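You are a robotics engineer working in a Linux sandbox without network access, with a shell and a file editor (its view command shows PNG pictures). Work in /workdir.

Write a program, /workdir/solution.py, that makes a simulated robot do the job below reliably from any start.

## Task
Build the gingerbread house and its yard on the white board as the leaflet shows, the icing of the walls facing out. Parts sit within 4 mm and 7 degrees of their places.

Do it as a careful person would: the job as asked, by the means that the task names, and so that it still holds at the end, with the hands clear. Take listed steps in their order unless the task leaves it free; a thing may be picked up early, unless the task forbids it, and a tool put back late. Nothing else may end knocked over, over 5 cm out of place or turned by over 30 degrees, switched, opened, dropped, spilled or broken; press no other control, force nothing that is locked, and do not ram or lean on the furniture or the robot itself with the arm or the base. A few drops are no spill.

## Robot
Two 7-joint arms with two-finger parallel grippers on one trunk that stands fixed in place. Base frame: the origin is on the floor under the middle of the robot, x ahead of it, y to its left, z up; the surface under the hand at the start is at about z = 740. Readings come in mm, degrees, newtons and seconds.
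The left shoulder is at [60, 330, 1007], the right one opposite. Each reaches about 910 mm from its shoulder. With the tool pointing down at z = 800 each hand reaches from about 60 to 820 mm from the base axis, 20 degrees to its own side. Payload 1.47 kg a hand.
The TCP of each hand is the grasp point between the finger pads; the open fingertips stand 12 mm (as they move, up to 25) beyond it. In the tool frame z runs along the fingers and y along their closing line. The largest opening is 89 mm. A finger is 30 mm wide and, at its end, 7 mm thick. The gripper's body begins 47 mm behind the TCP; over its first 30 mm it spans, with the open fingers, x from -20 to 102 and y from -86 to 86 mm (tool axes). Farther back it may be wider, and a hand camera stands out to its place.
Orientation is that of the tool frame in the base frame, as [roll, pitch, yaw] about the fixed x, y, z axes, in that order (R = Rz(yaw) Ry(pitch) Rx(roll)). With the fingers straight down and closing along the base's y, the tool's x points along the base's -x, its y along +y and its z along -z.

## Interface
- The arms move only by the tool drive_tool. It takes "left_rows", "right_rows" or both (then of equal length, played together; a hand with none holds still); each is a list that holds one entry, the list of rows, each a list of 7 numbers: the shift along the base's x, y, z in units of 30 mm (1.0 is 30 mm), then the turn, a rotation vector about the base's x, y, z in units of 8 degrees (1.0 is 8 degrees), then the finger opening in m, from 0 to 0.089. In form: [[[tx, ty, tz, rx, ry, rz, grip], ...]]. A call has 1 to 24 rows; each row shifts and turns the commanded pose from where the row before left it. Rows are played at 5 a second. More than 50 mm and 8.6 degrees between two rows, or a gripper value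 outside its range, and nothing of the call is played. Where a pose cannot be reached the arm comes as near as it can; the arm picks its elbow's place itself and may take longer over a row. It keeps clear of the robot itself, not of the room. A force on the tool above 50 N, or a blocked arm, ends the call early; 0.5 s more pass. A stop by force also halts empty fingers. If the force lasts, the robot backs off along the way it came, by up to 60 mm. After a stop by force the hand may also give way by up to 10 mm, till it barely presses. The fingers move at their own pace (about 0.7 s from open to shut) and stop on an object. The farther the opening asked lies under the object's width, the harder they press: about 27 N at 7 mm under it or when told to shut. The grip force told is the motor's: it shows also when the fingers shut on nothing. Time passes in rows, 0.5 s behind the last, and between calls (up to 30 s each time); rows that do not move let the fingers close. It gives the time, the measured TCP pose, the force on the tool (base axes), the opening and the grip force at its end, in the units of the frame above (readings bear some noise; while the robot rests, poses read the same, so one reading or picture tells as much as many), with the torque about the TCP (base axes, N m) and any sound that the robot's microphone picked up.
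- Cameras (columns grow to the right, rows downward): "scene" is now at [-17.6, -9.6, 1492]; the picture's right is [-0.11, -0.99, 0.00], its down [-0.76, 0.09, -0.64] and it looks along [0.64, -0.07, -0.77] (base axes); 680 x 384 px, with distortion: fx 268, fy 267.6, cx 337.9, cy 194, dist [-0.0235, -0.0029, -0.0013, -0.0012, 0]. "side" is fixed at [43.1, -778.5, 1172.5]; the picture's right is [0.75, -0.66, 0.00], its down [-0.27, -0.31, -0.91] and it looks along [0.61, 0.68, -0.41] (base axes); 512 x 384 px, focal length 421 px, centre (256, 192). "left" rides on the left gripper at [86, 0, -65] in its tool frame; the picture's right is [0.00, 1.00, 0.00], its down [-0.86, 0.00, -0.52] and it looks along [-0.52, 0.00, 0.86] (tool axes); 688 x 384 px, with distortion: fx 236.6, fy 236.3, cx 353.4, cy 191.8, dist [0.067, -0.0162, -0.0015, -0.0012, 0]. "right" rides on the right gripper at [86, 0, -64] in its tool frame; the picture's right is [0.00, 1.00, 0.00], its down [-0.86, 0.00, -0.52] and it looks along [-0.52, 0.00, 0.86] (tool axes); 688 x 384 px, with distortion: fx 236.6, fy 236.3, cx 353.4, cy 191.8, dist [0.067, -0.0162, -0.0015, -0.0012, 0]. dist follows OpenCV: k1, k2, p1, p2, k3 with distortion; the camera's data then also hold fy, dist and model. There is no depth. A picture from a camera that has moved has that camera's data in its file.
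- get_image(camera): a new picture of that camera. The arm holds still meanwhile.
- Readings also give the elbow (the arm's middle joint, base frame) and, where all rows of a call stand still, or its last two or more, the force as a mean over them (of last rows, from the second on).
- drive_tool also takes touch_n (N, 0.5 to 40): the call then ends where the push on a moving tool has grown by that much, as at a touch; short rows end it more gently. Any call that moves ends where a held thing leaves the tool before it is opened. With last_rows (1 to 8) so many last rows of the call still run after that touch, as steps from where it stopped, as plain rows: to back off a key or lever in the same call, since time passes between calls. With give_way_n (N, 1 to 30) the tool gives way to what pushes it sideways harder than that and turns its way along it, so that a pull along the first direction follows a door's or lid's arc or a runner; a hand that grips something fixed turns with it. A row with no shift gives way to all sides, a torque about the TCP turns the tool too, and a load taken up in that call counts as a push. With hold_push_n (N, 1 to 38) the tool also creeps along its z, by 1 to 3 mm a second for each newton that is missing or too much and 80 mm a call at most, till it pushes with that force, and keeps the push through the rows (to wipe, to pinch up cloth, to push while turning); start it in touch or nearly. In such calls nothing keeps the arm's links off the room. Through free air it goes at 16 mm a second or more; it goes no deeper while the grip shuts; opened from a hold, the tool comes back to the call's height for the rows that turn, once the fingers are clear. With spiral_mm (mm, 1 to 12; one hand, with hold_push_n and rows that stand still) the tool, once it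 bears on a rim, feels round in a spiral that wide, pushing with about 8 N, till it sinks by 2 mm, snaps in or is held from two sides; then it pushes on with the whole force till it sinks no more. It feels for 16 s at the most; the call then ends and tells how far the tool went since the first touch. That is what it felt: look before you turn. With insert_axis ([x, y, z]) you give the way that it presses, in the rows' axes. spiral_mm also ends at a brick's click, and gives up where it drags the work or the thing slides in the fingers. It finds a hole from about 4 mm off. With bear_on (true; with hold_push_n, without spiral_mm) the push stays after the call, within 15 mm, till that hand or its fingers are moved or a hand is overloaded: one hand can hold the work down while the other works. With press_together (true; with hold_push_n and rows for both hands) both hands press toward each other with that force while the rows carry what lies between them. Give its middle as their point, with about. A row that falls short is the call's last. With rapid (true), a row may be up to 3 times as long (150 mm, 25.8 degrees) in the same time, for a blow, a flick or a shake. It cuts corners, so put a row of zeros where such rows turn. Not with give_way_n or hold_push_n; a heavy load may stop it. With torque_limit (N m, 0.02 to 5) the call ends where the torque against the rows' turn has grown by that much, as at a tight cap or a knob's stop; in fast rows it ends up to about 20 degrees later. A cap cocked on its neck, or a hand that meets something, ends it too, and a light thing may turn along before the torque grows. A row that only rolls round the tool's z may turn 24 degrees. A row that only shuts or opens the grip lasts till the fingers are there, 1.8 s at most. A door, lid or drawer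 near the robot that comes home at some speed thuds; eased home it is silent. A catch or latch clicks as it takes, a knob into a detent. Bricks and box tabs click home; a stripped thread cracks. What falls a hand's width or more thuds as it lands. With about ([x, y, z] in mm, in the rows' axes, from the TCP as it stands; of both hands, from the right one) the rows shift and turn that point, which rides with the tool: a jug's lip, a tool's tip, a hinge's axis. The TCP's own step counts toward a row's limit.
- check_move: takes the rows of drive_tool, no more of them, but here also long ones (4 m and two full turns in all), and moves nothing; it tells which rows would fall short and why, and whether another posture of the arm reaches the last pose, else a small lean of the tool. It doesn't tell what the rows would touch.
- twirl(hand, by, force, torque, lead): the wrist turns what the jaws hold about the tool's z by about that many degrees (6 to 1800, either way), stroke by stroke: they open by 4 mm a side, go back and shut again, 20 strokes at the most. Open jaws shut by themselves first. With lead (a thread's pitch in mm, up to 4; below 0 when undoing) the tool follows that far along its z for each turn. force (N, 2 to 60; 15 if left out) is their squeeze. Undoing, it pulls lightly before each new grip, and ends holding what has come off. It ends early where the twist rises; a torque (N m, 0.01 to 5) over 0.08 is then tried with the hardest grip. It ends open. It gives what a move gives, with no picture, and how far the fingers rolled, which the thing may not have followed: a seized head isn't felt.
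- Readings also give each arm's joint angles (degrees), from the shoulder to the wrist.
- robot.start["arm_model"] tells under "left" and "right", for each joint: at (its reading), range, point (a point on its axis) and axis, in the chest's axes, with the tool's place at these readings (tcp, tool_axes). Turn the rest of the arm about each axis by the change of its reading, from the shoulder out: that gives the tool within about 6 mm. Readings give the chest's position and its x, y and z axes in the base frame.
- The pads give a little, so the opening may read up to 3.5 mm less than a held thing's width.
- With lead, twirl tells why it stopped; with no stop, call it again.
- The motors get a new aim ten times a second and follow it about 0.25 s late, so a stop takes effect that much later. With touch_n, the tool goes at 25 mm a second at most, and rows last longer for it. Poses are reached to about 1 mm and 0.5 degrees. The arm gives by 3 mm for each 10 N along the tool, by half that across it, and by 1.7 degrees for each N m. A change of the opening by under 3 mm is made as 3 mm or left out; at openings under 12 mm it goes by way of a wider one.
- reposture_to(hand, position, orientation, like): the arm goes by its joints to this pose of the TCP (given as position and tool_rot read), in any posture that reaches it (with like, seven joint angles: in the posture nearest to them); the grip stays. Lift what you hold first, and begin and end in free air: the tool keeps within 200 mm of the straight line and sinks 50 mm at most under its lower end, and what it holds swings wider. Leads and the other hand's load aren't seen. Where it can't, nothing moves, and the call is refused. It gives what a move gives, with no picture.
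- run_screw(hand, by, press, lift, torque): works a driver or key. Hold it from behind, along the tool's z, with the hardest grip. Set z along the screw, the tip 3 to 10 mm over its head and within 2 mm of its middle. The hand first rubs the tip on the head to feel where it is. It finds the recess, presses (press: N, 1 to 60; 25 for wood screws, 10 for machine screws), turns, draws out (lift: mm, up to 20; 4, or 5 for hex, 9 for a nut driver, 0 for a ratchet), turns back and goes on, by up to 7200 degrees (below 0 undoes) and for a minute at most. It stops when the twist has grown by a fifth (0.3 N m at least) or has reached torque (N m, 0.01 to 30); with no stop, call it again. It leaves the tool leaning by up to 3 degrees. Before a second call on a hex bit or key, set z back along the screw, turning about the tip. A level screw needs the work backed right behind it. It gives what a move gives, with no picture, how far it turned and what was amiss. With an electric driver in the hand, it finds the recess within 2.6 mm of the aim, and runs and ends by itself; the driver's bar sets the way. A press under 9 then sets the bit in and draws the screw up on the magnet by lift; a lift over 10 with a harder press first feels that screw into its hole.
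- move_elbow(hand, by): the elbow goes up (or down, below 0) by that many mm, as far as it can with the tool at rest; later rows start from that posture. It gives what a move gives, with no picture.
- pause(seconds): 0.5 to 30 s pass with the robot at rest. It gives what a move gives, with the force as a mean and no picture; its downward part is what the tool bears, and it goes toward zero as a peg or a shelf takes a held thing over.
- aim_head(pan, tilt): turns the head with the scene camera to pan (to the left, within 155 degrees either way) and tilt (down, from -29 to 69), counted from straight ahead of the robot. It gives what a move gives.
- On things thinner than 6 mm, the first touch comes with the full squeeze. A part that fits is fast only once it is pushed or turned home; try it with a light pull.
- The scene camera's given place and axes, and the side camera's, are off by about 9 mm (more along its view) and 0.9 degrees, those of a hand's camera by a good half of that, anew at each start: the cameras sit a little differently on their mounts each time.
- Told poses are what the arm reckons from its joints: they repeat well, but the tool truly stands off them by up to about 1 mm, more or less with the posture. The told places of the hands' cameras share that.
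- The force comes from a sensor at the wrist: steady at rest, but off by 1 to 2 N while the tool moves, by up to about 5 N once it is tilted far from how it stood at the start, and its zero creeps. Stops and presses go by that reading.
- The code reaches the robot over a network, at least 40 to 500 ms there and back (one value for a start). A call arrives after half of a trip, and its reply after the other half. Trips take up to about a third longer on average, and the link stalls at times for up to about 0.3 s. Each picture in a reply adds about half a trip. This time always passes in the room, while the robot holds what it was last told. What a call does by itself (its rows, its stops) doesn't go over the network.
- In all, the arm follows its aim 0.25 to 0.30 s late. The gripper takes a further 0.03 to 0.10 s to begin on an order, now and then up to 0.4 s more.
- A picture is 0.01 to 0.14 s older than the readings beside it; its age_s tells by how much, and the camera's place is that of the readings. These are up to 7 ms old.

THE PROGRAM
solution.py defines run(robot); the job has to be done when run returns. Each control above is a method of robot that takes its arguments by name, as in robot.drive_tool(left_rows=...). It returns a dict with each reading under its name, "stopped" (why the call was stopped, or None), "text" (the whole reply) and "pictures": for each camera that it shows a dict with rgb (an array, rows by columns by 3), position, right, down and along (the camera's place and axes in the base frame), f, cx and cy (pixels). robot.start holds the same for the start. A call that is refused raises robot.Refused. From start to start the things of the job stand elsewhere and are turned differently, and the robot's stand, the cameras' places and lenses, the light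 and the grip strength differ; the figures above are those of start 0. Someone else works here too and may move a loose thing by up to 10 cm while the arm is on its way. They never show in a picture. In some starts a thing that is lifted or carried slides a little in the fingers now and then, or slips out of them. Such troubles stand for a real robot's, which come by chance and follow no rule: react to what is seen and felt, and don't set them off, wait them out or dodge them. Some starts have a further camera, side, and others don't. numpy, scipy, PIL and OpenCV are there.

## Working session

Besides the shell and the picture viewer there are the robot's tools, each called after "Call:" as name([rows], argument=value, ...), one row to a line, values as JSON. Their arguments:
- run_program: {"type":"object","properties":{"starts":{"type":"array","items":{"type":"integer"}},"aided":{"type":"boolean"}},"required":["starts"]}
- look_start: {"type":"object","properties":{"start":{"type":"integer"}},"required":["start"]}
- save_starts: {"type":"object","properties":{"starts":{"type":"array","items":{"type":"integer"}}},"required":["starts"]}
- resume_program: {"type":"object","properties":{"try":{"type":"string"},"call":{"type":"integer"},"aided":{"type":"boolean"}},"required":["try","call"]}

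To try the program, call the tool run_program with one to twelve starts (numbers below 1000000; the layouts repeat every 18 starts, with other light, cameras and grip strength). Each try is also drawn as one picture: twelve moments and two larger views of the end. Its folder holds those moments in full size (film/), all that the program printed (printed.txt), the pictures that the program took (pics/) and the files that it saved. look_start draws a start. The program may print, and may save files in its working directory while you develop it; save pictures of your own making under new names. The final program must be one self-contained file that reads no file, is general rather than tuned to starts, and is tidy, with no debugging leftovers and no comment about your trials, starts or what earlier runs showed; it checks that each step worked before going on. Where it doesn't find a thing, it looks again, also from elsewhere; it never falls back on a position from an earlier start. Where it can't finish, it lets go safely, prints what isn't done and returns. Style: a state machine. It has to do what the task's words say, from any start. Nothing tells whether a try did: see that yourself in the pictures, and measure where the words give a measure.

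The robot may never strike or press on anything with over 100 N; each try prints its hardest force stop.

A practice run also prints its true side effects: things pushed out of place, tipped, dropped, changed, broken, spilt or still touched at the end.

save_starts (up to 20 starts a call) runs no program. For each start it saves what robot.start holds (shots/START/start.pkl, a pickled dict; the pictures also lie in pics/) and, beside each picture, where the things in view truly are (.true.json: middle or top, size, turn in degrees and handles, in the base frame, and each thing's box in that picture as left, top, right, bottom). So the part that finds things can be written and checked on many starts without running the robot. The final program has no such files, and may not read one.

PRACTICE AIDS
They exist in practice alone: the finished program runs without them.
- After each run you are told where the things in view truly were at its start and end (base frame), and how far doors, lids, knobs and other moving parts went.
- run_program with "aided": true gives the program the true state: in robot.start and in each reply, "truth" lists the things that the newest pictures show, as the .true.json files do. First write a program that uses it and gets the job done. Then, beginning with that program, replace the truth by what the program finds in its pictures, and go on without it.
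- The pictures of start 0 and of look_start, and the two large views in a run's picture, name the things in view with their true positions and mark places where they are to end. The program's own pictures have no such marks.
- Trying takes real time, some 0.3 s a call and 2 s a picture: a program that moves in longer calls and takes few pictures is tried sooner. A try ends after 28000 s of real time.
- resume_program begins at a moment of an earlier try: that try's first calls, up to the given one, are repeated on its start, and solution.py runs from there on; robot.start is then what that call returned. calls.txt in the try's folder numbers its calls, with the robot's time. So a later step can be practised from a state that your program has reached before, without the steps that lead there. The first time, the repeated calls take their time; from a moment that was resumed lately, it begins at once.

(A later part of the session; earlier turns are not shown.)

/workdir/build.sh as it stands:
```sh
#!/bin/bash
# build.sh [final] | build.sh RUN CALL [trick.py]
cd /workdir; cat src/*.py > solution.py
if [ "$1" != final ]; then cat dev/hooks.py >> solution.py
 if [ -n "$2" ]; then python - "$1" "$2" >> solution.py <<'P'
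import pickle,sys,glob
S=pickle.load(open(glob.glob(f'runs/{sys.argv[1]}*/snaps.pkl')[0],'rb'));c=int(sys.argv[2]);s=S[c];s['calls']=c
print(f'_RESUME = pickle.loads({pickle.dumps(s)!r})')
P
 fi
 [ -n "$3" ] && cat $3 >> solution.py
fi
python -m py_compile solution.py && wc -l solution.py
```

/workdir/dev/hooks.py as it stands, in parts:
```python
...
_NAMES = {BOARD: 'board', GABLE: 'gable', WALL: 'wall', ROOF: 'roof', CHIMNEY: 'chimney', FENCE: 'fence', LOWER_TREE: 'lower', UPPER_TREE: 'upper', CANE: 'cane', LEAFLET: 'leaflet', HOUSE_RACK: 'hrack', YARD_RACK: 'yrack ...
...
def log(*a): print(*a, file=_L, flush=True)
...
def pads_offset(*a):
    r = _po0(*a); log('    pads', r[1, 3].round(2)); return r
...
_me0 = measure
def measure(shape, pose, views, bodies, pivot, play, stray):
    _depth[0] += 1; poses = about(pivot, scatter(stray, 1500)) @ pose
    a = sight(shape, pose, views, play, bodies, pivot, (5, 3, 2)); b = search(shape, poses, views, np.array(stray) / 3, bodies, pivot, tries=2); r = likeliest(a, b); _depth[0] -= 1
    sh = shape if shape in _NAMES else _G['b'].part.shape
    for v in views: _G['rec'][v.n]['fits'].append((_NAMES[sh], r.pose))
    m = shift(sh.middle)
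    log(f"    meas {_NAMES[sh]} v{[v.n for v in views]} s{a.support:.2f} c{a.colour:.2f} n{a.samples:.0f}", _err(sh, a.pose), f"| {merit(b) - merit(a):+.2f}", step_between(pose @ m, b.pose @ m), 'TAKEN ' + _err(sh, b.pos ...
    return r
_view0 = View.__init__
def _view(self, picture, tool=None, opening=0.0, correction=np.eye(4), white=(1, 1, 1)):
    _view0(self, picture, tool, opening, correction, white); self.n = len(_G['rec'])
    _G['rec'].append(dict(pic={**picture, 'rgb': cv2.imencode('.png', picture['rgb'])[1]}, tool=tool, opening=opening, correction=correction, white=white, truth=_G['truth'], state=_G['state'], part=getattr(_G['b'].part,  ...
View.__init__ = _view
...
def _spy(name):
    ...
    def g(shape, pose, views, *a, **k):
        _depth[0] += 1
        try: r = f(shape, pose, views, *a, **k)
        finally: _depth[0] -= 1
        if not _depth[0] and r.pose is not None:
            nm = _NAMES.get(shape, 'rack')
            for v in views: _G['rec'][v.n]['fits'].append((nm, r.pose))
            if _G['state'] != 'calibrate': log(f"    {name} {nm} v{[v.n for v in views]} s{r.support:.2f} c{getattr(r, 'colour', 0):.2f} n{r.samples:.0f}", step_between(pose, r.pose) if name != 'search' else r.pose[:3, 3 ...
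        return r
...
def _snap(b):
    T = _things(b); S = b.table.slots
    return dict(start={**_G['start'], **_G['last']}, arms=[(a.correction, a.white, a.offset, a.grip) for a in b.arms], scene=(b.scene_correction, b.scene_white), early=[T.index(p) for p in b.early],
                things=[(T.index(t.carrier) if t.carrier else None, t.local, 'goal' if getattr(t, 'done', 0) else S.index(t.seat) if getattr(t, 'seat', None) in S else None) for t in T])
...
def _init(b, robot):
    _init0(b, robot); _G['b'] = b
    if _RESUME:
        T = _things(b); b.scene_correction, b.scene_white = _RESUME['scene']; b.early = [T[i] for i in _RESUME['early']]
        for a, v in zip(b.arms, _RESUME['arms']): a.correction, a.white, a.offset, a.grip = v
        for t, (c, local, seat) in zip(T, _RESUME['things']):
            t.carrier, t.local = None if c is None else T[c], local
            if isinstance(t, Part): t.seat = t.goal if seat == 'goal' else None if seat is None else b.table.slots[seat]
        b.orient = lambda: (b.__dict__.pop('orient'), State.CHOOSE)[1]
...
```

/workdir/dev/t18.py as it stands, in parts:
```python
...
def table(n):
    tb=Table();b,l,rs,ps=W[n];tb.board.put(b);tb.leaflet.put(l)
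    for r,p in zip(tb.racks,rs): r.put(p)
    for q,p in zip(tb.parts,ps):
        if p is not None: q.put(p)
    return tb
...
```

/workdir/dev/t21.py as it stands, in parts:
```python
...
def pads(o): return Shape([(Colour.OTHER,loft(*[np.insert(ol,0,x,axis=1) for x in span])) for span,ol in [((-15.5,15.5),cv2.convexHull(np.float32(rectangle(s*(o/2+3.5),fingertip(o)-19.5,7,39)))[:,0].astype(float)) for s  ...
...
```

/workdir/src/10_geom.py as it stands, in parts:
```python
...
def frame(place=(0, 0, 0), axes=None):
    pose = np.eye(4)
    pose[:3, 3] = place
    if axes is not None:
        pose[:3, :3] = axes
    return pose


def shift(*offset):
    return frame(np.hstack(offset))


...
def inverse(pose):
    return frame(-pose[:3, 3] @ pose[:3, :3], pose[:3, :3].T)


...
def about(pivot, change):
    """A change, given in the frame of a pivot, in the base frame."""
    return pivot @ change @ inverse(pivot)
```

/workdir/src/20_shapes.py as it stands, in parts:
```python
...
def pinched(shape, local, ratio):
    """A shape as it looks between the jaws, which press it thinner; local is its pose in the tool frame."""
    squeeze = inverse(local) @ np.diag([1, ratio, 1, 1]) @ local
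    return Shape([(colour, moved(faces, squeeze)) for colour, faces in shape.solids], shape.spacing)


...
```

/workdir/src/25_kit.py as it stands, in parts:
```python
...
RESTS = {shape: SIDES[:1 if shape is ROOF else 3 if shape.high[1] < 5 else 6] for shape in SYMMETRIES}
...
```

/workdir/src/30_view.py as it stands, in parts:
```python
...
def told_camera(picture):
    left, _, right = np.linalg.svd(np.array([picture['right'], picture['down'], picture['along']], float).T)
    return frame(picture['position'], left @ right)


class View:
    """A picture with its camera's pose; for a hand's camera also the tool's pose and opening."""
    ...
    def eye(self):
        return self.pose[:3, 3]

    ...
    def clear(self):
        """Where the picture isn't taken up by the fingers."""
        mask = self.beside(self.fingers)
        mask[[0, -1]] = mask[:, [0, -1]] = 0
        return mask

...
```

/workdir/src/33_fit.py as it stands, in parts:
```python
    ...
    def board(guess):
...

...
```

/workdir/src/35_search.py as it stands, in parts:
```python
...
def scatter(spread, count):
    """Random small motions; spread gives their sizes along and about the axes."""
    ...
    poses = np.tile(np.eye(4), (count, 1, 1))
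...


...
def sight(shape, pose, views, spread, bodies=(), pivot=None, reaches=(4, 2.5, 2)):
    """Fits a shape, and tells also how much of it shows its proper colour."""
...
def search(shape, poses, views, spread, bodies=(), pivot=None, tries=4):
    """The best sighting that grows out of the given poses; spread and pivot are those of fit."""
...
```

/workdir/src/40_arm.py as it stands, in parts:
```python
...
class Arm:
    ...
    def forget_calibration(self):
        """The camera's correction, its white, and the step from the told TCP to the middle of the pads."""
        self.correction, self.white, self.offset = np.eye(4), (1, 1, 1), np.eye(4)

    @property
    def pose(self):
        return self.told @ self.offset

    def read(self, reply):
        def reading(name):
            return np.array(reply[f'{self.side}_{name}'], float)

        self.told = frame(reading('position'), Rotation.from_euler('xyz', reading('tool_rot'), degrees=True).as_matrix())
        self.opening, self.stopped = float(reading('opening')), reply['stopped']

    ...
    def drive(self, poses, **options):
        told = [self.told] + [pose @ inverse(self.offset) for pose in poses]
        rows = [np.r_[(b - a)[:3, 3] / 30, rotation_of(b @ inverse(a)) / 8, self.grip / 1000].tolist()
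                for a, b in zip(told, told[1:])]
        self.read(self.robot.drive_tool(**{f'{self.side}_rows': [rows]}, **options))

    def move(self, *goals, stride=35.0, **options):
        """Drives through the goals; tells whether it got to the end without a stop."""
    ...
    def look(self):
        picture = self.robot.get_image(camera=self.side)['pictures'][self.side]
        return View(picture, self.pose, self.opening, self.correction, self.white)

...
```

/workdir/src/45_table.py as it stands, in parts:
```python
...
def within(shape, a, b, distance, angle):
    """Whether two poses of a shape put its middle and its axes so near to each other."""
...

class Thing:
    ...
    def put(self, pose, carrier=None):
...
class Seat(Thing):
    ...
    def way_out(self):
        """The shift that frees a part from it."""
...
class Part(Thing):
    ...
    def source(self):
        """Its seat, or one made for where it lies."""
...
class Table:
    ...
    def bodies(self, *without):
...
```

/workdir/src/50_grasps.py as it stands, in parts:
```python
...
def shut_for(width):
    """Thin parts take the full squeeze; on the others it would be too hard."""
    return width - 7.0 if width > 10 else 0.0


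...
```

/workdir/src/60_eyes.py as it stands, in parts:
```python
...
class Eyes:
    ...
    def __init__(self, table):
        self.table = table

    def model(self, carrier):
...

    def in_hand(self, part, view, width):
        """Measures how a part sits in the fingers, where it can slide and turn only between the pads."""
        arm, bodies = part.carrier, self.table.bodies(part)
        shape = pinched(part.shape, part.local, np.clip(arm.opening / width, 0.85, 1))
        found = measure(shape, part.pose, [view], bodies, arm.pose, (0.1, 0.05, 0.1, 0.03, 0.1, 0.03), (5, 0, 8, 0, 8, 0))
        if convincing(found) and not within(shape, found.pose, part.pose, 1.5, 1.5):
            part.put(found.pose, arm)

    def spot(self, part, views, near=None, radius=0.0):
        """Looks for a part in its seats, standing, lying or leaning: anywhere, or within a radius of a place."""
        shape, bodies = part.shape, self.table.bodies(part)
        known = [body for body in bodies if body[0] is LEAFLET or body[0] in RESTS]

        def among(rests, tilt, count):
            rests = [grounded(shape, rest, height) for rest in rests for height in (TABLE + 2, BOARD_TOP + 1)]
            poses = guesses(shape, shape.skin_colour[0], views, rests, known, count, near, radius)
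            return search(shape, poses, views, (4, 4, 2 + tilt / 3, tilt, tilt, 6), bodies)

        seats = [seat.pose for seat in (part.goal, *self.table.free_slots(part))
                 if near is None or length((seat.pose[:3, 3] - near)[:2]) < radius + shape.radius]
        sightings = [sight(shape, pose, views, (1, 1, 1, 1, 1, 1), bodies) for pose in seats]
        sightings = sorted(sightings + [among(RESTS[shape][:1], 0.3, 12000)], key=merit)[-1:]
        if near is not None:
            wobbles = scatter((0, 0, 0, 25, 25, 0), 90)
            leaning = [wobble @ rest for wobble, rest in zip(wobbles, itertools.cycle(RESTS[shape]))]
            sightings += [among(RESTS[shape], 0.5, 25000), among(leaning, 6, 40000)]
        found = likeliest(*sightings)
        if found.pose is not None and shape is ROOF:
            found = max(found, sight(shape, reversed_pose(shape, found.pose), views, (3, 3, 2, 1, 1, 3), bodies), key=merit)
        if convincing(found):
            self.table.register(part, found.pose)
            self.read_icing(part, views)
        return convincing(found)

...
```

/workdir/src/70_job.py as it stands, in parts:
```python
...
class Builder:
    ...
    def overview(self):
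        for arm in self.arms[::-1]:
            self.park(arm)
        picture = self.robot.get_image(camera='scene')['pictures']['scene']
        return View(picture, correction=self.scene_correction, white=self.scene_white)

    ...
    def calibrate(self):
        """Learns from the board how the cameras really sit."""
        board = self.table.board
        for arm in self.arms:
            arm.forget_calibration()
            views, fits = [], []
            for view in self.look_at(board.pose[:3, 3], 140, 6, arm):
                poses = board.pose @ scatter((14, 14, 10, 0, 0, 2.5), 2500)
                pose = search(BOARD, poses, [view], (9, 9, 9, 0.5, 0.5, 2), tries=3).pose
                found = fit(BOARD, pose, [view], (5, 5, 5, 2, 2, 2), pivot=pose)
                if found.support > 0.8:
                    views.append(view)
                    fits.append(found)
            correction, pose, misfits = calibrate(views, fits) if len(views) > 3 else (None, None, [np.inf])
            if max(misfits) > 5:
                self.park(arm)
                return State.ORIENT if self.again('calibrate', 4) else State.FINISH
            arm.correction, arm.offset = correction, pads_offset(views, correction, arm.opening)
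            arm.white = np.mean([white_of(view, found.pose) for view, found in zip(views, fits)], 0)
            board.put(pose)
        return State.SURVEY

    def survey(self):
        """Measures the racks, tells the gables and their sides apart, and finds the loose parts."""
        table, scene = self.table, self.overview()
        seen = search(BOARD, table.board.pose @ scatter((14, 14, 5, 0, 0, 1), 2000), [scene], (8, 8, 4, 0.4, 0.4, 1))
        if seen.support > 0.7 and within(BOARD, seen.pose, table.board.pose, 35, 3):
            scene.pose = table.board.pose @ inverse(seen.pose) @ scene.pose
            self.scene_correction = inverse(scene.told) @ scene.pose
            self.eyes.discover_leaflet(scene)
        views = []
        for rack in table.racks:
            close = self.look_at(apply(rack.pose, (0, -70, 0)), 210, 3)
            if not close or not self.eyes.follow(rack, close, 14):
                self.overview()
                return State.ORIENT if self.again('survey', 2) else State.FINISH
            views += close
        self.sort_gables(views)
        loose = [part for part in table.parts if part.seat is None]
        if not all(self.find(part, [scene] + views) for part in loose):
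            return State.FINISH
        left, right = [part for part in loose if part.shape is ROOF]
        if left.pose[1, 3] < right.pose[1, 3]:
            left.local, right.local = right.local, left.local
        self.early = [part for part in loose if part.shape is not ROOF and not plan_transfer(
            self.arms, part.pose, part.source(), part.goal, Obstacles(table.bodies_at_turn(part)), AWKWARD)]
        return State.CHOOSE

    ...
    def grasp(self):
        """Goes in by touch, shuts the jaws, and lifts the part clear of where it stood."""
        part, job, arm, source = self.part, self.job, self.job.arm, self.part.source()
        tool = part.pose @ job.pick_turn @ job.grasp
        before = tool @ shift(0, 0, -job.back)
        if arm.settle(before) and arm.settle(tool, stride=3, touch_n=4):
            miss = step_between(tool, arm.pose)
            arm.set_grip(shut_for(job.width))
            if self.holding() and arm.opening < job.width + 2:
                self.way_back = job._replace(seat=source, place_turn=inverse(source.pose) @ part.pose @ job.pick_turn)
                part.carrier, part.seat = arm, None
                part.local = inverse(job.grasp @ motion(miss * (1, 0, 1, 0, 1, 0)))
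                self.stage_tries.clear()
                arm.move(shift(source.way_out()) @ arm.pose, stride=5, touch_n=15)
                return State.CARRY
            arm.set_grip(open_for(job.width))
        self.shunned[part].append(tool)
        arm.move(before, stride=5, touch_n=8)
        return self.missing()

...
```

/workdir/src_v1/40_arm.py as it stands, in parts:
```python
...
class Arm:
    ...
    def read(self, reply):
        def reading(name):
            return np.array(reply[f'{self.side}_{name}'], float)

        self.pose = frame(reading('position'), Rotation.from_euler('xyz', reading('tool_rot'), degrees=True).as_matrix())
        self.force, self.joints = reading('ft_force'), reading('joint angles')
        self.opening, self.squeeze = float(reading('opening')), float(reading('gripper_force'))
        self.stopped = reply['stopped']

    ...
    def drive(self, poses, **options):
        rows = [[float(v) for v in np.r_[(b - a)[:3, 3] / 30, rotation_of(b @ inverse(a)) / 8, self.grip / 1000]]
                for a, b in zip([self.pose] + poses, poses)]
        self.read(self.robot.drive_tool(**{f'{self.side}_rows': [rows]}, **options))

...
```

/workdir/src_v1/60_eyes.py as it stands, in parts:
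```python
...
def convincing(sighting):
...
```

```bash
cd /workdir && grep -v "fit board\|search\|sight\|fit rack" runs/014_start2/log.txt | cut -c1-190 | sed -n 1,175p; ls runs/014_start2
```

```text
0s #0 ORIENT 
10s #5 CALIBRATE 
    calibrate 6 [-6.3  0.4 -0.2 -0.1 -0.2  0.2] [2.7 2.  3.  2.1 1.3 1.7] err[0.1 2.  0.2] tilt 0/0
    pads -1.03
    calibrate 5 [ 1.6 -1.8 -1.2 -0.1 -0.  -0.1] [1.3 1.2 1.1 1.4 1. ] err[ 1.4  0.2 -0. ] tilt 0/0
    pads 0.29
54s #31 SURVEY 
      reg left roof None [553.4 453.  758. ] [0.0, 0.0, 1.0]
      reg left roof None [553.3 452.5 758. ] [-0.0, -0.0, 1.0]
      reg right roof None [506.3 344.7 758. ] [-0.0, 0.0, 1.0]
      reg right roof None [506.5 344.8 758. ] [0.0, -0.0, 1.0]
      reg chimney None [ 739.9 -342.   762.5] [0.0, -0.0, 1.0]
      reg chimney None [ 739.2 -340.6  762.5] [-0.0, -0.0, 1.0]
      reg red gumdrop None [ 754.6 -264.5  750. ] [-0.0, 0.0, 1.0]
      reg red gumdrop None [ 754.5 -264.   750. ] [0.0, 0.0, 1.0]
      reg yellow gumdrop None [ 463.1 -354.   755. ] [-0.0, 0.0, 1.0]
      reg yellow gumdrop None [ 463.4 -354.5  755. ] [0.0, 0.0, 1.0]
      reg purple gumdrop None [ 408.4 -342.4  750. ] [0.0, 0.0, 1.0]
      reg purple gumdrop None [ 408.7 -342.5  750. ] [-0.0, -0.0, 1.0]
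203s #88 PLAN door gable
    left cost 1.5 w7.0 to door gable grasp [ 0.   0.  75.9] [ 0.  0. -1.] cam [1. 0. 0.] cpu 0.3
203s #88 APPROACH 
    meas gable v[39] s0.72 c0.99 n123 err[-1.5  0.8  0.5] tilt 0/0 | +0.05 [-0.4 -0.2  0.6 -0.3  2.1 -0.1] 
      reg door gable a rack [674.2 298.2 802.5] [-0.0, -0.0, 1.0]
236s #92 GRASP 
      grip 0.0 -> 5.6 27.0 N F [-0.2 -0.1  0.2]
247s #98 CARRY 
    meas gable v[40] s0.65 c0.91 n139 err[-1.5  1.5 -0.4] tilt 0/0 | -0.02 [ 0.9  0.  -0.6  0.   1.4  0. ] 
    meas gable v[41] s0.58 c0.91 n140 err[-1.5  0.9 -0.2] tilt 0/0 | +0.11 [-2.6 -0.  -3.6 -0.   3.1  0. ] TAKEN err[-3.8  0.8 -4. ] tilt 3/0
250s #101 AIM 
    meas gable v[42] s0.56 c0.92 n130 err[-3.3  1.8 -3.9] tilt 0/3 | +0.11 [ 1.5  0.   2.4  0.  -3.4  0. ] TAKEN err[-1.9  1.8 -1.4] tilt 3/3
253s #103 INSERT 
      push 3.5 [-0.7 -0.2  6.6 -0.1 -0.1  0. ] op 5.6 touch
      push 7 [-0.6  0.5 -0.4 -0.  -0.2  0. ] op 5.6 touch
260s #106 RELEASE 
      grip 19.0 -> 18.9 0.1 N F [ 0.   0.  -0.2]
265s #108 CHECK 
    meas gable v[43] s0.64 c0.95 n172 err[-0.7  1.4 -1.3] tilt 0/0 | +0.07 [ -8.5  -0.5 -13.6  -0.3  -2.3   0.2] 
265s #109 PLAN window gable
    left cost 1.6 w7.0 to window gable grasp [ 5.   0.  65.5] [-0.2  0.  -1. ] cam [-1.   0.   0.2] cpu 0.0
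265s #109 APPROACH 
    meas gable v[44] s0.73 c0.92 n116 err[-1.7 -0.3  0.5] tilt 0/0 | -0.08 [-8.5 -0.8 14.4  0.6 -5.9  0.3] 
      reg window gable a rack [706.1 418.7 802.5] [-0.0, 0.0, 1.0]
273s #112 GRASP 
      grip 0.0 -> 5.6 26.7 N F [-0.2 -0.1  0.9]
286s #119 CARRY 
    meas gable v[45] s0.23 c0.91 n103 err[-1.9 -1.3 -0.5] tilt 0/0 | +0.06 [-3.9 -0.  -1.   0.  -3.1  0. ] 
    meas gable v[46] s0.44 c0.98 n104 err[-2.  -1.6  0.5] tilt 0/1 | +0.17 [ 3.4  0.  -2.4  0.  -1.7 -0. ] TAKEN err[ 1.3 -1.6 -1.9] tilt 2/1
293s #123 AIM 
    meas gable v[47] s0.68 c0.95 n101 err[ 2.  -1.1 -1.8] tilt 0/2 | +0.04 [ 0.  -0.  -0.5  0.   1.9  0. ] 
296s #125 INSERT 
      push 3.5 [ 1.  -0.7  6.4  0.  -0.1 -0.2] op 5.6 touch
      push 7 [ 0.9 -1.1  6.6  0.  -0.2 -0.2] op 5.6 touch
304s #129 AIM 
    meas gable v[48] s0.64 c0.93 n101 err[ 1.7 -1.  -2. ] tilt 0/2 | +0.03 [-0.7 -0.   0.7 -0.   1.7  0. ] 
304s #131 INSERT 
      push 3.5 [ 1.3 -0.5  5.7  0.  -0.1 -0.2] op 5.6 touch
      push 7 [ 1.9 -1.1  5.3 -0.3 -0.3 -0. ] op 5.6 touch
315s #138 AIM 
    meas gable v[49] s0.65 c0.91 n101 err[ 1.5 -0.8 -1.9] tilt 0/1 | +0.00 [ 0.4 -0.   0.3  0.   3.   0. ] 
316s #140 INSERT 
      push 3.5 [ 0.8  1.2  6.2  0.3 -0.2 -0.1] op 5.6 touch
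      push 7 [ 1.4  0.4  5.7  0.1 -0.3 -0. ] op 5.6 touch
323s #144 AIM 
    meas gable v[50] s0.70 c0.97 n102 err[ 1.3 -1.  -1.6] tilt 0/2 | +0.03 [-0.3 -0.   0.  -0.   2.1  0. ] 
324s #146 INSERT 
      push 3.5 [ 1.  -1.   6.2  0.2 -0.2 -0.1] op 5.6 touch
      push 7 [ 0.9 -1.1  6.4  0.2 -0.2 -0.1] op 5.3 touch
332s #151 AIM 
    meas gable v[51] s0.65 c0.90 n102 err[ 1.8 -0.8 -2.5] tilt 0/2 | +0.06 [ 0.8 -0.  -1.2  0.   3.8  0. ] 
333s #153 INSERT 
      push 3.5 [ 2.3 -0.4 -0.3  0.2 -0.2 -0.1] op 5.3 touch
339s #156 RELEASE 
      grip 19.0 -> 18.9 0.0 N F [ 0.   0.2 -0.9]
344s #158 CHECK 
    meas gable v[52] s0.60 c0.92 n166 err[ 0.7 -1.2 -1.3] tilt 1/0 | +0.05 [  8.9   0.9 -13.5   1.4  10.1   0.2] 
344s #159 PLAN left wall
    left cost 1.2 w7 to left wall grasp [ 0.   0.  50.7] [ 0.  0. -1.] cam [-1.  0.  0.] cpu 0.6
344s #159 APPROACH 
    meas wall v[53] s0.83 c0.97 n91 err[-1.6  0.9  0. ] tilt 0/0 | +0.02 [ 1.9  0.5  1.8  0.9 10.6  0.2] 
      reg left wall a rack [660.3 431.3 783. ] [-0.0, 0.0, 1.0]
352s #162 GRASP 
      grip 0.0 -> 6.5 27.1 N F [-0.2  0.1 -0.2]
360s #165 CARRY 
    meas wall v[54] s0.29 c0.82 n107 err[-1.9 -1.2 -0.6] tilt 0/0 | +0.31 [-7.6 -0.   6.5 -0.   1.   0. ] TAKEN err[-9.7 -1.1  5.7] tilt 1/0
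      STOP drive_tool stopped in row 16 (left hand): the held thing left the tool; the commanded pose is now the measured one
      SOUND heard: thud
      move failed left [ 0.3 -0.2  0.8  0.1  0.1  0.1] F [-0.3  0.1  0.1] J [25. 33.  1. 79. -0. 69. 30.] spare 75
364s #167 SEEK left wall
      reg left wall None [616.6  87.7 792. ] [-0.0, 0.0, 1.0]
      reg left wall None [616.5  87.9 792. ] [0.0, -0.0, 1.0]
      reg left wall None [616.5  87.9 792. ] [-0.0, 0.0, 1.0]
399s #182 PLAN left wall
    left cost 1.2 w7 to left wall grasp [ 0.   0.  50.7] [ 0.  0. -1.] cam [-1.  0.  0.] cpu 0.1
399s #182 APPROACH 
    meas wall v[62] s0.78 c0.95 n139 err[-1.5 -0.6 -0. ] tilt 0/0 | -0.01 [-0.  -1.  -0.   0.  -0.   0.2] 
      reg left wall None [616.4  88.9 792. ] [0.0, 0.0, 1.0]
408s #184 GRASP 
      grip 0.0 -> 6.5 27.2 N F [ 0.2 -0.1 -0.1]
417s #188 CARRY 
    meas wall v[63] s0.81 c0.85 n107 err[-1.3 -1.   0. ] tilt 0/0 | -0.02 [-0.9  0.   1.4  0.  -0.8 -0. ] 
    meas wall v[64] s0.71 c0.79 n106 err[-1.4 -1.8  0.2] tilt 0/0 | -0.01 [ 0.4  0.   0.1  0.   1.  -0. ] 
419s #191 AIM 
    meas wall v[65] s0.82 c0.76 n106 err[-1.8 -0.8 -0.2] tilt 0/0 | -0.00 [ 0.9 -0.  -1.6 -0.  -0.7  0. ] 
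422s #193 INSERT 
      push 3.5 [-0.3  0.2  1.3 -0.   0.1  0.1] op 6.5 touch
435s #199 RELEASE 
      grip 19.0 -> 18.9 0.1 N F [ 0.  -0.2 -0.2]
439s #201 CHECK 
    meas wall v[66] s0.72 c1.00 n109 err[-2.7 -1.  -0.7] tilt 0/0 | +0.12 [-2.3  0.1  2.6  0.9 -0.5  0.1] TAKEN err[-5.  -0.6  2. ] tilt 1/0
439s #202 PLAN right wall
    left cost 1.7 w7 to right wall grasp [ 0.   0.  50.7] [ 0.  0. -1.] cam [1. 0. 0.] cpu 0.1
439s #202 APPROACH 
    meas wall v[67] s0.87 c0.97 n91 err[-0.2  0.9  0. ] tilt 0/0 | +0.04 [-3.1 -0.3 -2.7 -0.5  1.8 -0.1] 
      reg right wall a rack [627.9 310.  783. ] [0.0, -0.0, 1.0]
444s #204 GRASP 
      grip 0.0 -> 5.9 27.2 N F [ 0.  -0.2 -0.2]
456s #213 CARRY 
    meas wall v[68] s0.85 c0.81 n107 err[-0.2  1.2 -0.2] tilt 0/0 | -0.04 [ 0.8 -0.   1.6 -0.   1.2 -0. ] 
      STOP drive_tool stopped in row 4 (left hand): the held thing left the tool; the commanded pose is now the measured one
      move failed left [  15.  -340.3    4.9   -0.5   -0.3  109.5] F [ 0.2 -0.2 -0.5] J [-22.  23.  29.  97. -12.  63. -96.] spare 24
458s #215 SEEK right wall
      reg right wall a rack [628.2 311.3 781.5] [-0.01, -0.01, 1.0]
      reg right wall a rack [628.3 310.8 781.2] [0.01, 0.02, 1.0]
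493s #230 PLAN right wall
    left cost 1.7 w7 to right wall grasp [ 0.   0.  50.7] [ 0.  0. -1.] cam [1. 0. 0.] cpu 0.1
493s #230 APPROACH 
    meas wall v[76] s0.70 c0.97 n89 err[ 0.5  1.7 -1.8] tilt 1/0 | +0.18 [-3.  -0.8 -0.5 -1.8  1.7 -0.5] TAKEN err[-2.4  1.  -2.3] tilt 1/0
      reg right wall None [627.6 313.1 780.7] [-0.02, -0.01, 1.0]
501s #232 SEEK right wall
      reg right wall a rack [628.5 311.2 780.9] [0.01, 0.01, 1.0]
      reg right wall a rack [628.5 311.2 780.9] [-0.01, -0.01, 1.0]
      reg right wall a rack [628.4 310.8 781.7] [-0.01, -0.02, 1.0]
536s #247 PLAN right wall
    left cost 1.5 w7 to right wall grasp [ 0.   0.  50.7] [ 0.  0. -1.] cam [1. 0. 0.] cpu 0.1
536s #247 APPROACH 
    meas wall v[84] s0.80 c0.97 n123 err[ 0.8 -1.1 -1.2] tilt 1/0 | -0.02 [-3.9 -0.2 -1.9 -0.5 -4.  -0.6] 
      reg right wall a rack [627.3 311.4 781.8] [-0.01, -0.02, 1.0]
547s #249 GRASP 
      grip 0.0 -> 5.9 27.2 N F [-0.1  0.  -0.4]
558s #256 CARRY 
    meas wall v[85] s0.30 c0.83 n108 err[ 1.5  0.9 -1.7] tilt 1/1 | +0.19 [9.  0.  5.2 0.  3.9 0. ] TAKEN err[10.3  0.8  4.2] tilt 4/1
    meas wall v[86] s0.42 c0.71 n101 err[10.   1.7  4.6] tilt 0/4 | +0.35 [-7.7 -0.  -4.1 -0.  -1.7 -0. ] TAKEN err[2.3 1.6 0.4] tilt 2/4
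562s #259 AIM 
    meas wall v[87] s0.66 c0.84 n104 err[1.9 1.1 0.3] tilt 0/2 | +0.10 [-1.5  0.  -2.1  0.  -1.7  0. ] TAKEN err[ 0.4  1.  -1.8] tilt 1/2
565s #261 INSERT 
      push 3.5 [ 0.1 -0.2  9.5 -0.   0.  -0.1] op 5.9 touch
      push 7 [ 0.3 -0.6 -0.3 -0.1  0.2 -0.1] op 5.9 touch
578s #267 RELEASE 
      grip 19.0 -> 18.9 0.1 N F [ 0.  -0.1 -0.3]
582s #269 CHECK 
    meas wall v[88] s0.82 c1.00 n99 err[ 0.5  2.  -0.7] tilt 0/0 | +0.04 [-3.2 -1.4 -3.2 -1.7  3.  -0.5] 
582s #270 PLAN left roof
    left cost 5.4 w17 to left roof grasp [-3.1  0.  33. ] [ 0.  0. -1.] cam [-1.  0.  0.] cpu 0.4
582s #270 APPROACH 
    meas roof v[89] s0.75 c0.75 n365 err[-1.1  0.4 -0.1] tilt 0/0 | -0.01 [-0.3 -0.8 -0.   0.   0.   0. ] 
      reg left roof None [552.6 452.9 758. ] [-0.0, -0.0, 1.0]
588s #272 GRASP 
      grip 10.0 -> 15.2 21.7 N F [-1.   1.   2.7]
597s #278 CARRY 
    meas roof v[90] s0.56 c0.65 n348 err[-1.5 -1.3  0.5] tilt 0/0 | +0.07 [ 4.8 -0.  -6.6 -0.  -0.7  0. ] 
    meas roof v[91] s0.30 c0.69 n348 err[-2.6 -1.3 -0.3] tilt 35/35 | +0.46 [ 4.  -0.  -2.7 -0.  -0.7 -0. ] TAKEN err[ 1.2 -1.3 -3.1] tilt 34/35
605s #282 AIM 
    meas roof v[92] s0.73 c0.79 n343 err[ 0.8 -0.9 -3.3] tilt 35/36 | -0.03 [-0.  -0.  -0.3 -0.  -0.3 -0. ] 
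608s #284 INSERT 
      push 3.5 [-0.1 -0.7  9.9 -0.1  0.  -0.3] op 15.5 touch
      push 7 [-0.1 -0.7  8.8 -0.1  0.  -0.3] op 15.5 touch
618s #291 AIM 
    meas roof v[93] s0.70 c0.77 n343 err[ 0.6 -1.2 -2.3] tilt 35/36 | -0.02 [ 0.1 -0.  -0.5 -0.  -0.2 -0. ] 
618s #293 INSERT 
      push 3.5 [-0.7 -1.1  9.8  0.   0.   0.1] op 15.5 touch
      push 7 [-1.1 -1.3  8.7  0.   0.   0.1] op 15.5 touch
626s #298 AIM 
    meas roof v[94] s0.73 c0.79 n343 err[ 1.2 -1.  -3.3] tilt 35/36 | -0.02 [-0.3 -0.  -0.4 -0.  -0.1 -0. ] 
627s #300 INSERT 
calls.txt
film
film.png
log.txt
pics
printed.txt
rec.pkl
snaps.pkl
solution.py
```

```bash
cd /workdir && python - <<'P'
import re
def sub(f,a,b,n=1):
    s=open(f).read(); assert s.count(a)>=1,(f,a); open(f,'w').write(s.replace(a,b))
f='src/40_arm.py'
sub(f,'''        """The camera's correction, its white, and the step from the told TCP to the middle of the pads."""
        self.correction, self.white, self.offset = np.eye(4), (1, 1, 1), np.eye(4)

    @property
    def pose(self):
        return self.told @ self.offset
''','''        """The camera's pose in the tool frame, and its white."""
        self.mount, self.white = None, (1, 1, 1)
''')
sub(f,"self.told = frame(reading","self.pose = frame(reading")
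sub(f,'''        told = [self.told] + [pose @ inverse(self.offset) for pose in poses]
''','')
sub(f,"for a, b in zip(told, told[1:])]","for a, b in zip([self.pose] + poses, poses)]")
sub(f,"        return View(picture, self.pose, self.opening, self.correction, self.white)",
"""        if self.mount is None:
            self.mount = inverse(self.pose) @ told_camera(picture)
        return View(picture, self.pose @ self.mount, self.white, self.pose, self.opening)""")
f='src/70_job.py'
sub(f,"View(picture, correction=self.scene_correction, white=self.scene_white)","View(picture, told_camera(picture) @ self.scene_correction, self.scene_white)")
sub(f,"arm.correction, arm.offset = correction, pads_offset(views, correction, arm.opening)","arm.mount = inverse(pads_offset(views, correction, arm.opening)) @ arm.mount @ correction")
sub(f,'''            scene.pose = table.board.pose @ inverse(seen.pose) @ scene.pose
            self.scene_correction = inverse(scene.told) @ scene.pose
''','''            correction = inverse(scene.pose) @ table.board.pose @ inverse(seen.pose) @ scene.pose
            scene.pose, self.scene_correction = scene.pose @ correction, self.scene_correction @ correction
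''')
sub(f,'''                self.stage_tries.clear()
                arm.move(shift(source.way_out())''','''                self.stage_tries.clear()
                self.eyes.learn_grip(part, arm.look(), job.width)
                arm.move(shift(source.way_out())''')
f='src/60_eyes.py'
sub(f,"        self.table = table\n","        self.table, self.semblance = table, np.eye(4)\n")
s=open(f).read()
a=s.index("    def in_hand("); b=s.index("    def spot(")
s=s[:a]+'''    def learn_grip(self, part, view, width):
        """Notes where a part seems to be in the fingers, while it still stands where it was measured."""
        found = sight(as_held(part, width), part.pose, [view], (1, 0.5, 1.5, 0.1, 0.7, 0.1), self.table.bodies(part),
                      part.carrier.pose, (5, 3, 2))
        self.semblance = inverse(part.pose) @ found.pose if convincing(found) else np.eye(4)

    def in_hand(self, part, view, width):
        """Measures how a part sits in the fingers, where it can slide and turn only between the pads."""
        arm, shape, expected = part.carrier, as_held(part, width), part.pose @ self.semblance
        found = measure(shape, expected, [view], self.table.bodies(part), arm.pose,
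                        (0.3, 0.05, 0.3, 0.03, 0.3, 0.03), (5, 0, 8, 0, 8, 0))
        if convincing(found) and not within(shape, found.pose, expected, 1, 1):
            part.put(found.pose @ inverse(self.semblance), arm)

'''+s[b:]
s=s.replace('''def measure(''','''def as_held(part, width):
    return pinched(part.shape, part.local, np.clip((part.carrier.opening - 0.45) / width, 0.78, 1))


def measure(''',1)
open(f,'w').write(s)
f='src/50_grasps.py'
sub(f,"width - 7.0 if","width - 5.0 if")
f='dev/hooks.py'
sub(f,'''def _view(self, picture, tool=None, opening=0.0, correction=np.eye(4), white=(1, 1, 1)):
    _view0(self, picture, tool, opening, correction, white)''','''def _view(self, picture, pose, white, tool=None, opening=0.0):
    _view0(self, picture, pose, white, tool, opening)''')
sub(f,"correction=correction, white","pose=pose, white")
sub(f,"(a.correction, a.white, a.offset, a.grip)","(a.mount, a.white, a.grip)")
sub(f,"a.correction, a.white, a.offset, a.grip = v","a.mount, a.white, a.grip = v")
sub(f,"            nm = _NAMES.get(shape, 'rack')\n","            if _G['state'] == 'grasp': shape = _G['b'].part.shape\n            nm = _NAMES.get(shape, 'rack')\n")
sub(f,"log(f\"    {name} {nm} v","log(f\"    {'learn' if _G['state'] == 'grasp' else name} {nm} v")
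P
cat > lg <<'E'
#!/bin/bash
# lg RUNGLOB [from] [to]
grep -v "fit board\|search\|sight\|fit rack" /workdir/runs/$1*/log.txt | cut -c1-${W:-175} | sed -n "${2:-1},${3:-9999}p"
E
chmod +x lg; ./build.sh
```

```text
1959 solution.py
```

```bash
cd /workdir && python - <<'P'
def sub(f,a,b,n=1):
    s=open(f).read(); assert s.count(a)>=1,(f,a); open(f,'w').write(s.replace(a,b))
f='src/60_eyes.py'
sub(f,'''            sightings += [among(RESTS[shape], 0.5, 25000), among(leaning, 6, 40000)]
''','''            askew = [pose @ about(shift(shape.middle), scatter((5, 5, 8, 10, 10, 8), 4000)) for pose in seats]
            sightings += [among(RESTS[shape], 0.5, 25000), among(leaning, 6, 40000)]
            sightings += [search(shape, np.vstack(askew), views, (3, 3, 3, 4, 4, 4), bodies)] if askew else []
''')
P
./build.sh
```

```text
1961 solution.py
```

Call:
run_program(starts=[2,5,10], aided=true)

```text
start 2: the program ran to its end; ended at 1257 s after 655 calls; force stops 0; side effects: none; picture: runs/015_start2/film.png
truly, at the start (base frame, mm): snow board middle [590.0, 12.0, 749.0], turned -86.0 degrees; window gable middle [706.0, 417.0, 802.0], turned -105.0 degrees; door gable middle [673.0, 297.0, 802.0], turned -105.0 degrees; gingerbread wall middle [659.0, 430.0, 783.0], turned -105.0 degrees; gingerbread roof middle [552.0, 452.0, 758.0], turned -103.0 degrees; tree lower half middle [615.0, -245.0, 781.0], turned -90.0 degrees; tree upper half middle [660.0, -245.0, 783.0], turned -90.0 degrees; biscuit fence middle [570.0, -245.0, 769.0], turned -90.0 degrees; candy cane middle [646.0, -177.0, 782.0], turned 0.0 degrees; gingerbread wall middle [627.0, 310.0, 783.0], turned -105.0 degrees; gingerbread roof middle [505.0, 344.0, 758.0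], turned -105.0 degrees; tree lower half middle [615.0, -325.0, 781.0], turned -90.0 degrees; tree upper half middle [660.0, -325.0, 783.0], turned -90.0 degrees; biscuit fence middle [570.0, -325.0, 769.0], turned -90.0 degrees; candy cane middle [646.0, -393.0, 782.0], turned 0.0 degrees; biscuit chimney middle [740.0, -340.0, 762.0], turned 153.0 degrees
truly, at the end (base frame, mm): snow board middle [590.0, 12.0, 749.0], turned -86.0 degrees; window gable middle [676.0, 18.0, 800.0], turned 94.0 degrees; door gable middle [586.0, 12.0, 800.0], turned -86.0 degrees; gingerbread wall middle [627.0, 60.0, 781.0], turned -176.0 degrees; gingerbread roof middle [627.0, 56.0, 842.0], turned 94.0 degrees; tree lower half middle [512.0, 98.0, 779.0], turned -86.0 degrees; tree upper half middle [511.0, 99.0, 793.0], turned 4.0 degrees; biscuit fence middle [622.0, 124.0, 768.0], turned -176.0 degrees; candy cane middle [563.0, 23.0, 762.0], turned 18.0 degrees; gingerbread wall middle [634.0, -32.0, 781.0], turned 4.0 degrees; gingerbread roof middle [634.0, -26.0, 842.0], turned -86.0 degrees; tree lower half middle [525.0, -85.0, 779.0], turned -86.0 degrees; tree upper half middle [525.0, -85.0, 793.0], turned -176.0 degrees; biscuit fence middle [638.0, -95.0, 768.0], turned -176.0 degrees; candy cane middle [646.0, -393.0, 782.0], turned 0.0 degrees; biscuit chimney middle [631.0, 15.0, 875.0], turned 94.0 degrees
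Not in place: left candy cane, right candy cane, red gumdrop, yellow gumdrop, purple gumdrop

start 5: the program ran to its end; ended at 1203 s after 623 calls; force stops 0; side effects: none; picture: runs/015_start5/film.png
truly, at the start (base frame, mm): snow board middle [547.0, -71.0, 749.0], turned -103.0 degrees; window gable middle [709.0, 344.0, 802.0], turned -102.0 degrees; door gable middle [683.0, 223.0, 802.0], turned -102.0 degrees; gingerbread wall middle [662.0, 354.0, 783.0], turned -102.0 degrees; gingerbread roof middle [539.0, 381.0, 758.0], turned -102.0 degrees; tree lower half middle [565.0, -345.0, 781.0], turned -90.0 degrees; tree upper half middle [610.0, -345.0, 783.0], turned -90.0 degrees; biscuit fence middle [520.0, -345.0, 769.0], turned -90.0 degrees; candy cane middle [596.0, -277.0, 782.0], turned 0.0 degrees; gingerbread wall middle [636.0, 233.0, 783.0], turned -102.0 degrees; gingerbread roof middle [515.0, 260.0, 758.0], turned -55.0 degrees; tree lower half middle [565.0, -425.0, 781.0], turned -90.0 degrees; tree upper half middle [610.0, -425.0, 783.0], turned -90.0 degrees; biscuit fence middle [520.0, -425.0, 769.0], turned -90.0 degrees; candy cane middle [596.0, -493.0, 782.0], turned 0.0 degrees; biscuit chimney middle [366.0, -99.0, 762.0], turned -168.0 degrees
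truly, at the end (base frame, mm): snow board middle [547.0, -71.0, 749.0], turned -103.0 degrees; window gable middle [630.0, -90.0, 800.0], turned 77.0 degrees; door gable middle [543.0, -70.0, 800.0], turned -103.0 degrees; gingerbread wall middle [597.0, -35.0, 781.0], turned 167.0 degrees; gingerbread roof middle [595.0, -40.0, 842.0], turned 77.0 degrees; tree lower half middle [496.0, 35.0, 779.0], turned 77.0 degrees; tree upper half middle [496.0, 35.0, 793.0], turned -13.0 degrees; biscuit fence middle [609.0, 26.0, 768.0], turned -13.0 degrees; candy cane middle [509.0, -18.0, 782.0], turned 77.0 degrees; gingerbread wall middle [576.0, -126.0, 781.0], turned -13.0 degrees; gingerbread roof middle [577.0, -120.0, 842.0], turned -103.0 degrees; tree lower half middle [456.0, -145.0, 779.0], turned 77.0 degrees; tree upper half middle [456.0, -146.0, 793.0], turned -13.0 degrees; biscuit fence middle [561.0, -186.0, 768.0], turned -13.0 degrees; candy cane middle [520.0, -77.0, 762.0], turned -19.0 degrees; biscuit chimney middle [586.0, -80.0, 875.0], turned -103.0 degrees
Not in place: right candy cane, red gumdrop, yellow gumdrop, purple gumdrop

start 10: the program ran to its end; ended at 1609 s after 868 calls; force stops 0; side effects: none; picture: runs/015_start10/film.png
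truly, at the start (base frame, mm): snow board middle [529.0, -42.0, 749.0], turned -87.0 degrees; window gable middle [674.0, 311.0, 802.0], turned -97.0 degrees; door gable middle [659.0, 188.0, 802.0], turned -97.0 degrees; gingerbread wall middle [627.0, 317.0, 783.0], turned -97.0 degrees; gingerbread roof middle [502.0, 332.0, 758.0], turned -97.0 degrees; tree lower half middle [565.0, -295.0, 781.0], turned -90.0 degrees; tree upper half middle [610.0, -295.0, 783.0], turned -90.0 degrees; biscuit fence middle [520.0, -295.0, 769.0], turned -90.0 degrees; candy cane middle [596.0, -227.0, 782.0], turned 0.0 degrees; gingerbread wall middle [612.0, 194.0, 783.0], turned -97.0 degrees; gingerbread roof middle [482.0, 236.0, 758.0], turned 91.0 degrees; tree lower half middle [565.0, -375.0, 781.0], turned -90.0 degrees; tree upper half middle [610.0, -375.0, 783.0], turned -90.0 degrees; biscuit fence middle [520.0, -375.0, 769.0], turned -90.0 degrees; candy cane middle [596.0, -443.0, 782.0], turned 0.0 degrees; biscuit chimney middle [818.0, -329.0, 762.0], turned -159.0 degrees
truly, at the end (base frame, mm): snow board middle [529.0, -42.0, 749.0], turned -87.0 degrees; window gable middle [614.0, -37.0, 800.0], turned 93.0 degrees; door gable middle [524.0, -42.0, 800.0], turned -87.0 degrees; gingerbread wall middle [567.0, 6.0, 781.0], turned -177.0 degrees; gingerbread roof middle [567.0, 1.0, 842.0], turned 93.0 degrees; tree lower half middle [452.0, 46.0, 779.0], turned -87.0 degrees; tree upper half middle [453.0, 46.0, 793.0], turned -177.0 degrees; biscuit fence middle [563.0, 69.0, 768.0], turned -177.0 degrees; candy cane middle [503.0, -33.0, 762.0], turned 9.0 degrees; gingerbread wall middle [572.0, -87.0, 781.0], turned 3.0 degrees; gingerbread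 roof middle [572.0, -81.0, 842.0], turned -87.0 degrees; tree lower half middle [462.0, -138.0, 779.0], turned 93.0 degrees; tree upper half middle [463.0, -138.0, 793.0], turned 3.0 degrees; biscuit fence middle [574.0, -150.0, 768.0], turned 3.0 degrees; candy cane middle [596.0, -443.0, 782.0], turned 0.0 degrees; biscuit chimney middle [569.0, -40.0, 875.0], turned -87.0 degrees
Not in place: left candy cane, right candy cane, red gumdrop, yellow gumdrop, purple gumdrop
```

```bash
cd /workdir; for s in 2 5 10; do echo == $s; W=150 ./lg 015_start$s/ 2>/dev/null; done >/dev/null; grep -v "fit board\|search\|sight\|fit rack" runs/015_start2/log.txt | cut -c1-160 | sed -n '/PLAN left candy/,$p' | head -70
```

```text
1118s #603 PLAN left candy cane
    right cost 2.9 w7.8 to left candy cane grasp [14.4  0.  71.8] [-0.2  0.  -1. ] cam [ 1.   0.  -0.2] cpu 4.3
1118s #603 APPROACH 
    meas cane v[160] s0.61 c0.25 n65 err[ 2.  -0.1 -1. ] tilt 0/2 | +0.08 [-1.9 -0.7 -6.2 -0.3 -2.3 -0.1] TAKEN err[-0.1 -0.5 -7.2] tilt 2/2
      reg left candy cane None [ 646.2 -177.6  774.8] [0.04, -0.0, 1.0]
1125s #605 SEEK left candy cane
      reg left candy cane a rack [ 647.5 -177.3  781.1] [-0.01, 0.0, 1.0]
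      reg left candy cane a rack [ 647.6 -177.1  780.4] [0.0, 0.01, 1.0]
1162s #620 PLAN left candy cane
    right cost 2.9 w7.8 to left candy cane grasp [14.4  0.  71.8] [-0.2  0.  -1. ] cam [ 1.   0.  -0.2] cpu 4.2
1162s #620 APPROACH 
    meas cane v[168] s0.57 c0.29 n63 err[ 3.6 -0.4 -1.6] tilt 0/2 | +0.08 [ -1.1   0.2  -5.9  -1.1 -12.3  -0.4] TAKEN err[ 0.7 -0.4 -7.9] tilt 13/2
1175s #622 GRASP 
      grip 0.0 -> 8.1 28.0 N F [ 0.1  0.1 -0.9]
    learn cane v[169] s0.63 c0.00 n74 [-1.2 -0.1 -0.4 -0.  -0.  -0. ] err[ 2.5 -1.5 -1.9] tilt 1/3
1184s #628 CARRY 
    meas cane v[170] s0.56 c0.02 n104 err[ 3.6 -0.4 -1.3] tilt 1/3 | -0.05 [12.   0.   5.8  0.   0.9 -0. ] 
    meas cane v[171] s0.50 c0.35 n103 err[ 2.8 -0.3 -5.7] tilt 0/2 | +0.18 [ -8.6   0.  -13.7   0.   17.1  -0. ] TAKEN err[ -0.2  -0.3 -19.9] tilt 17/2
1190s #631 AIM 
    meas cane v[172] s0.63 c0.56 n74 err[ -0.4  -0.7 -20.4] tilt 0/15 | -0.14 [-13.   -0.  -26.2   0.   10.7  -0. ] 
1192s #633 INSERT 
      push 3.5 [ 0.3  0.7 -5.4  0.1 -0.  -0.1] op 8.1 
1198s #635 RELEASE 
      grip 19.8 -> 19.5 0.0 N F [-0.2  0.  -0.8]
1201s #637 CHECK 
    meas cane v[173] s0.19 c0.26 n56 err[28.9 21.4 19.5] tilt 1/90 | +0.60 [-3.1 -7.7  1.3  6.8 -5.3 13.4] TAKEN err[30.5  9.6 17.2] tilt 9/90
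      reg left candy cane None [547.3  48.  783.2] [0.11, 0.11, 0.99]
1201s #638 SEEK left candy cane
      reg left candy cane None [565.4  23.7 761.7] [-0.0, 1.0, -0.0]
      reg left candy cane None [565.1  23.6 761.7] [0.0, 1.0, 0.0]
1238s #653 PLAN left candy cane
1238s #653 FINISH 
END 1257s calls 655 pics 181 cpu 243
```

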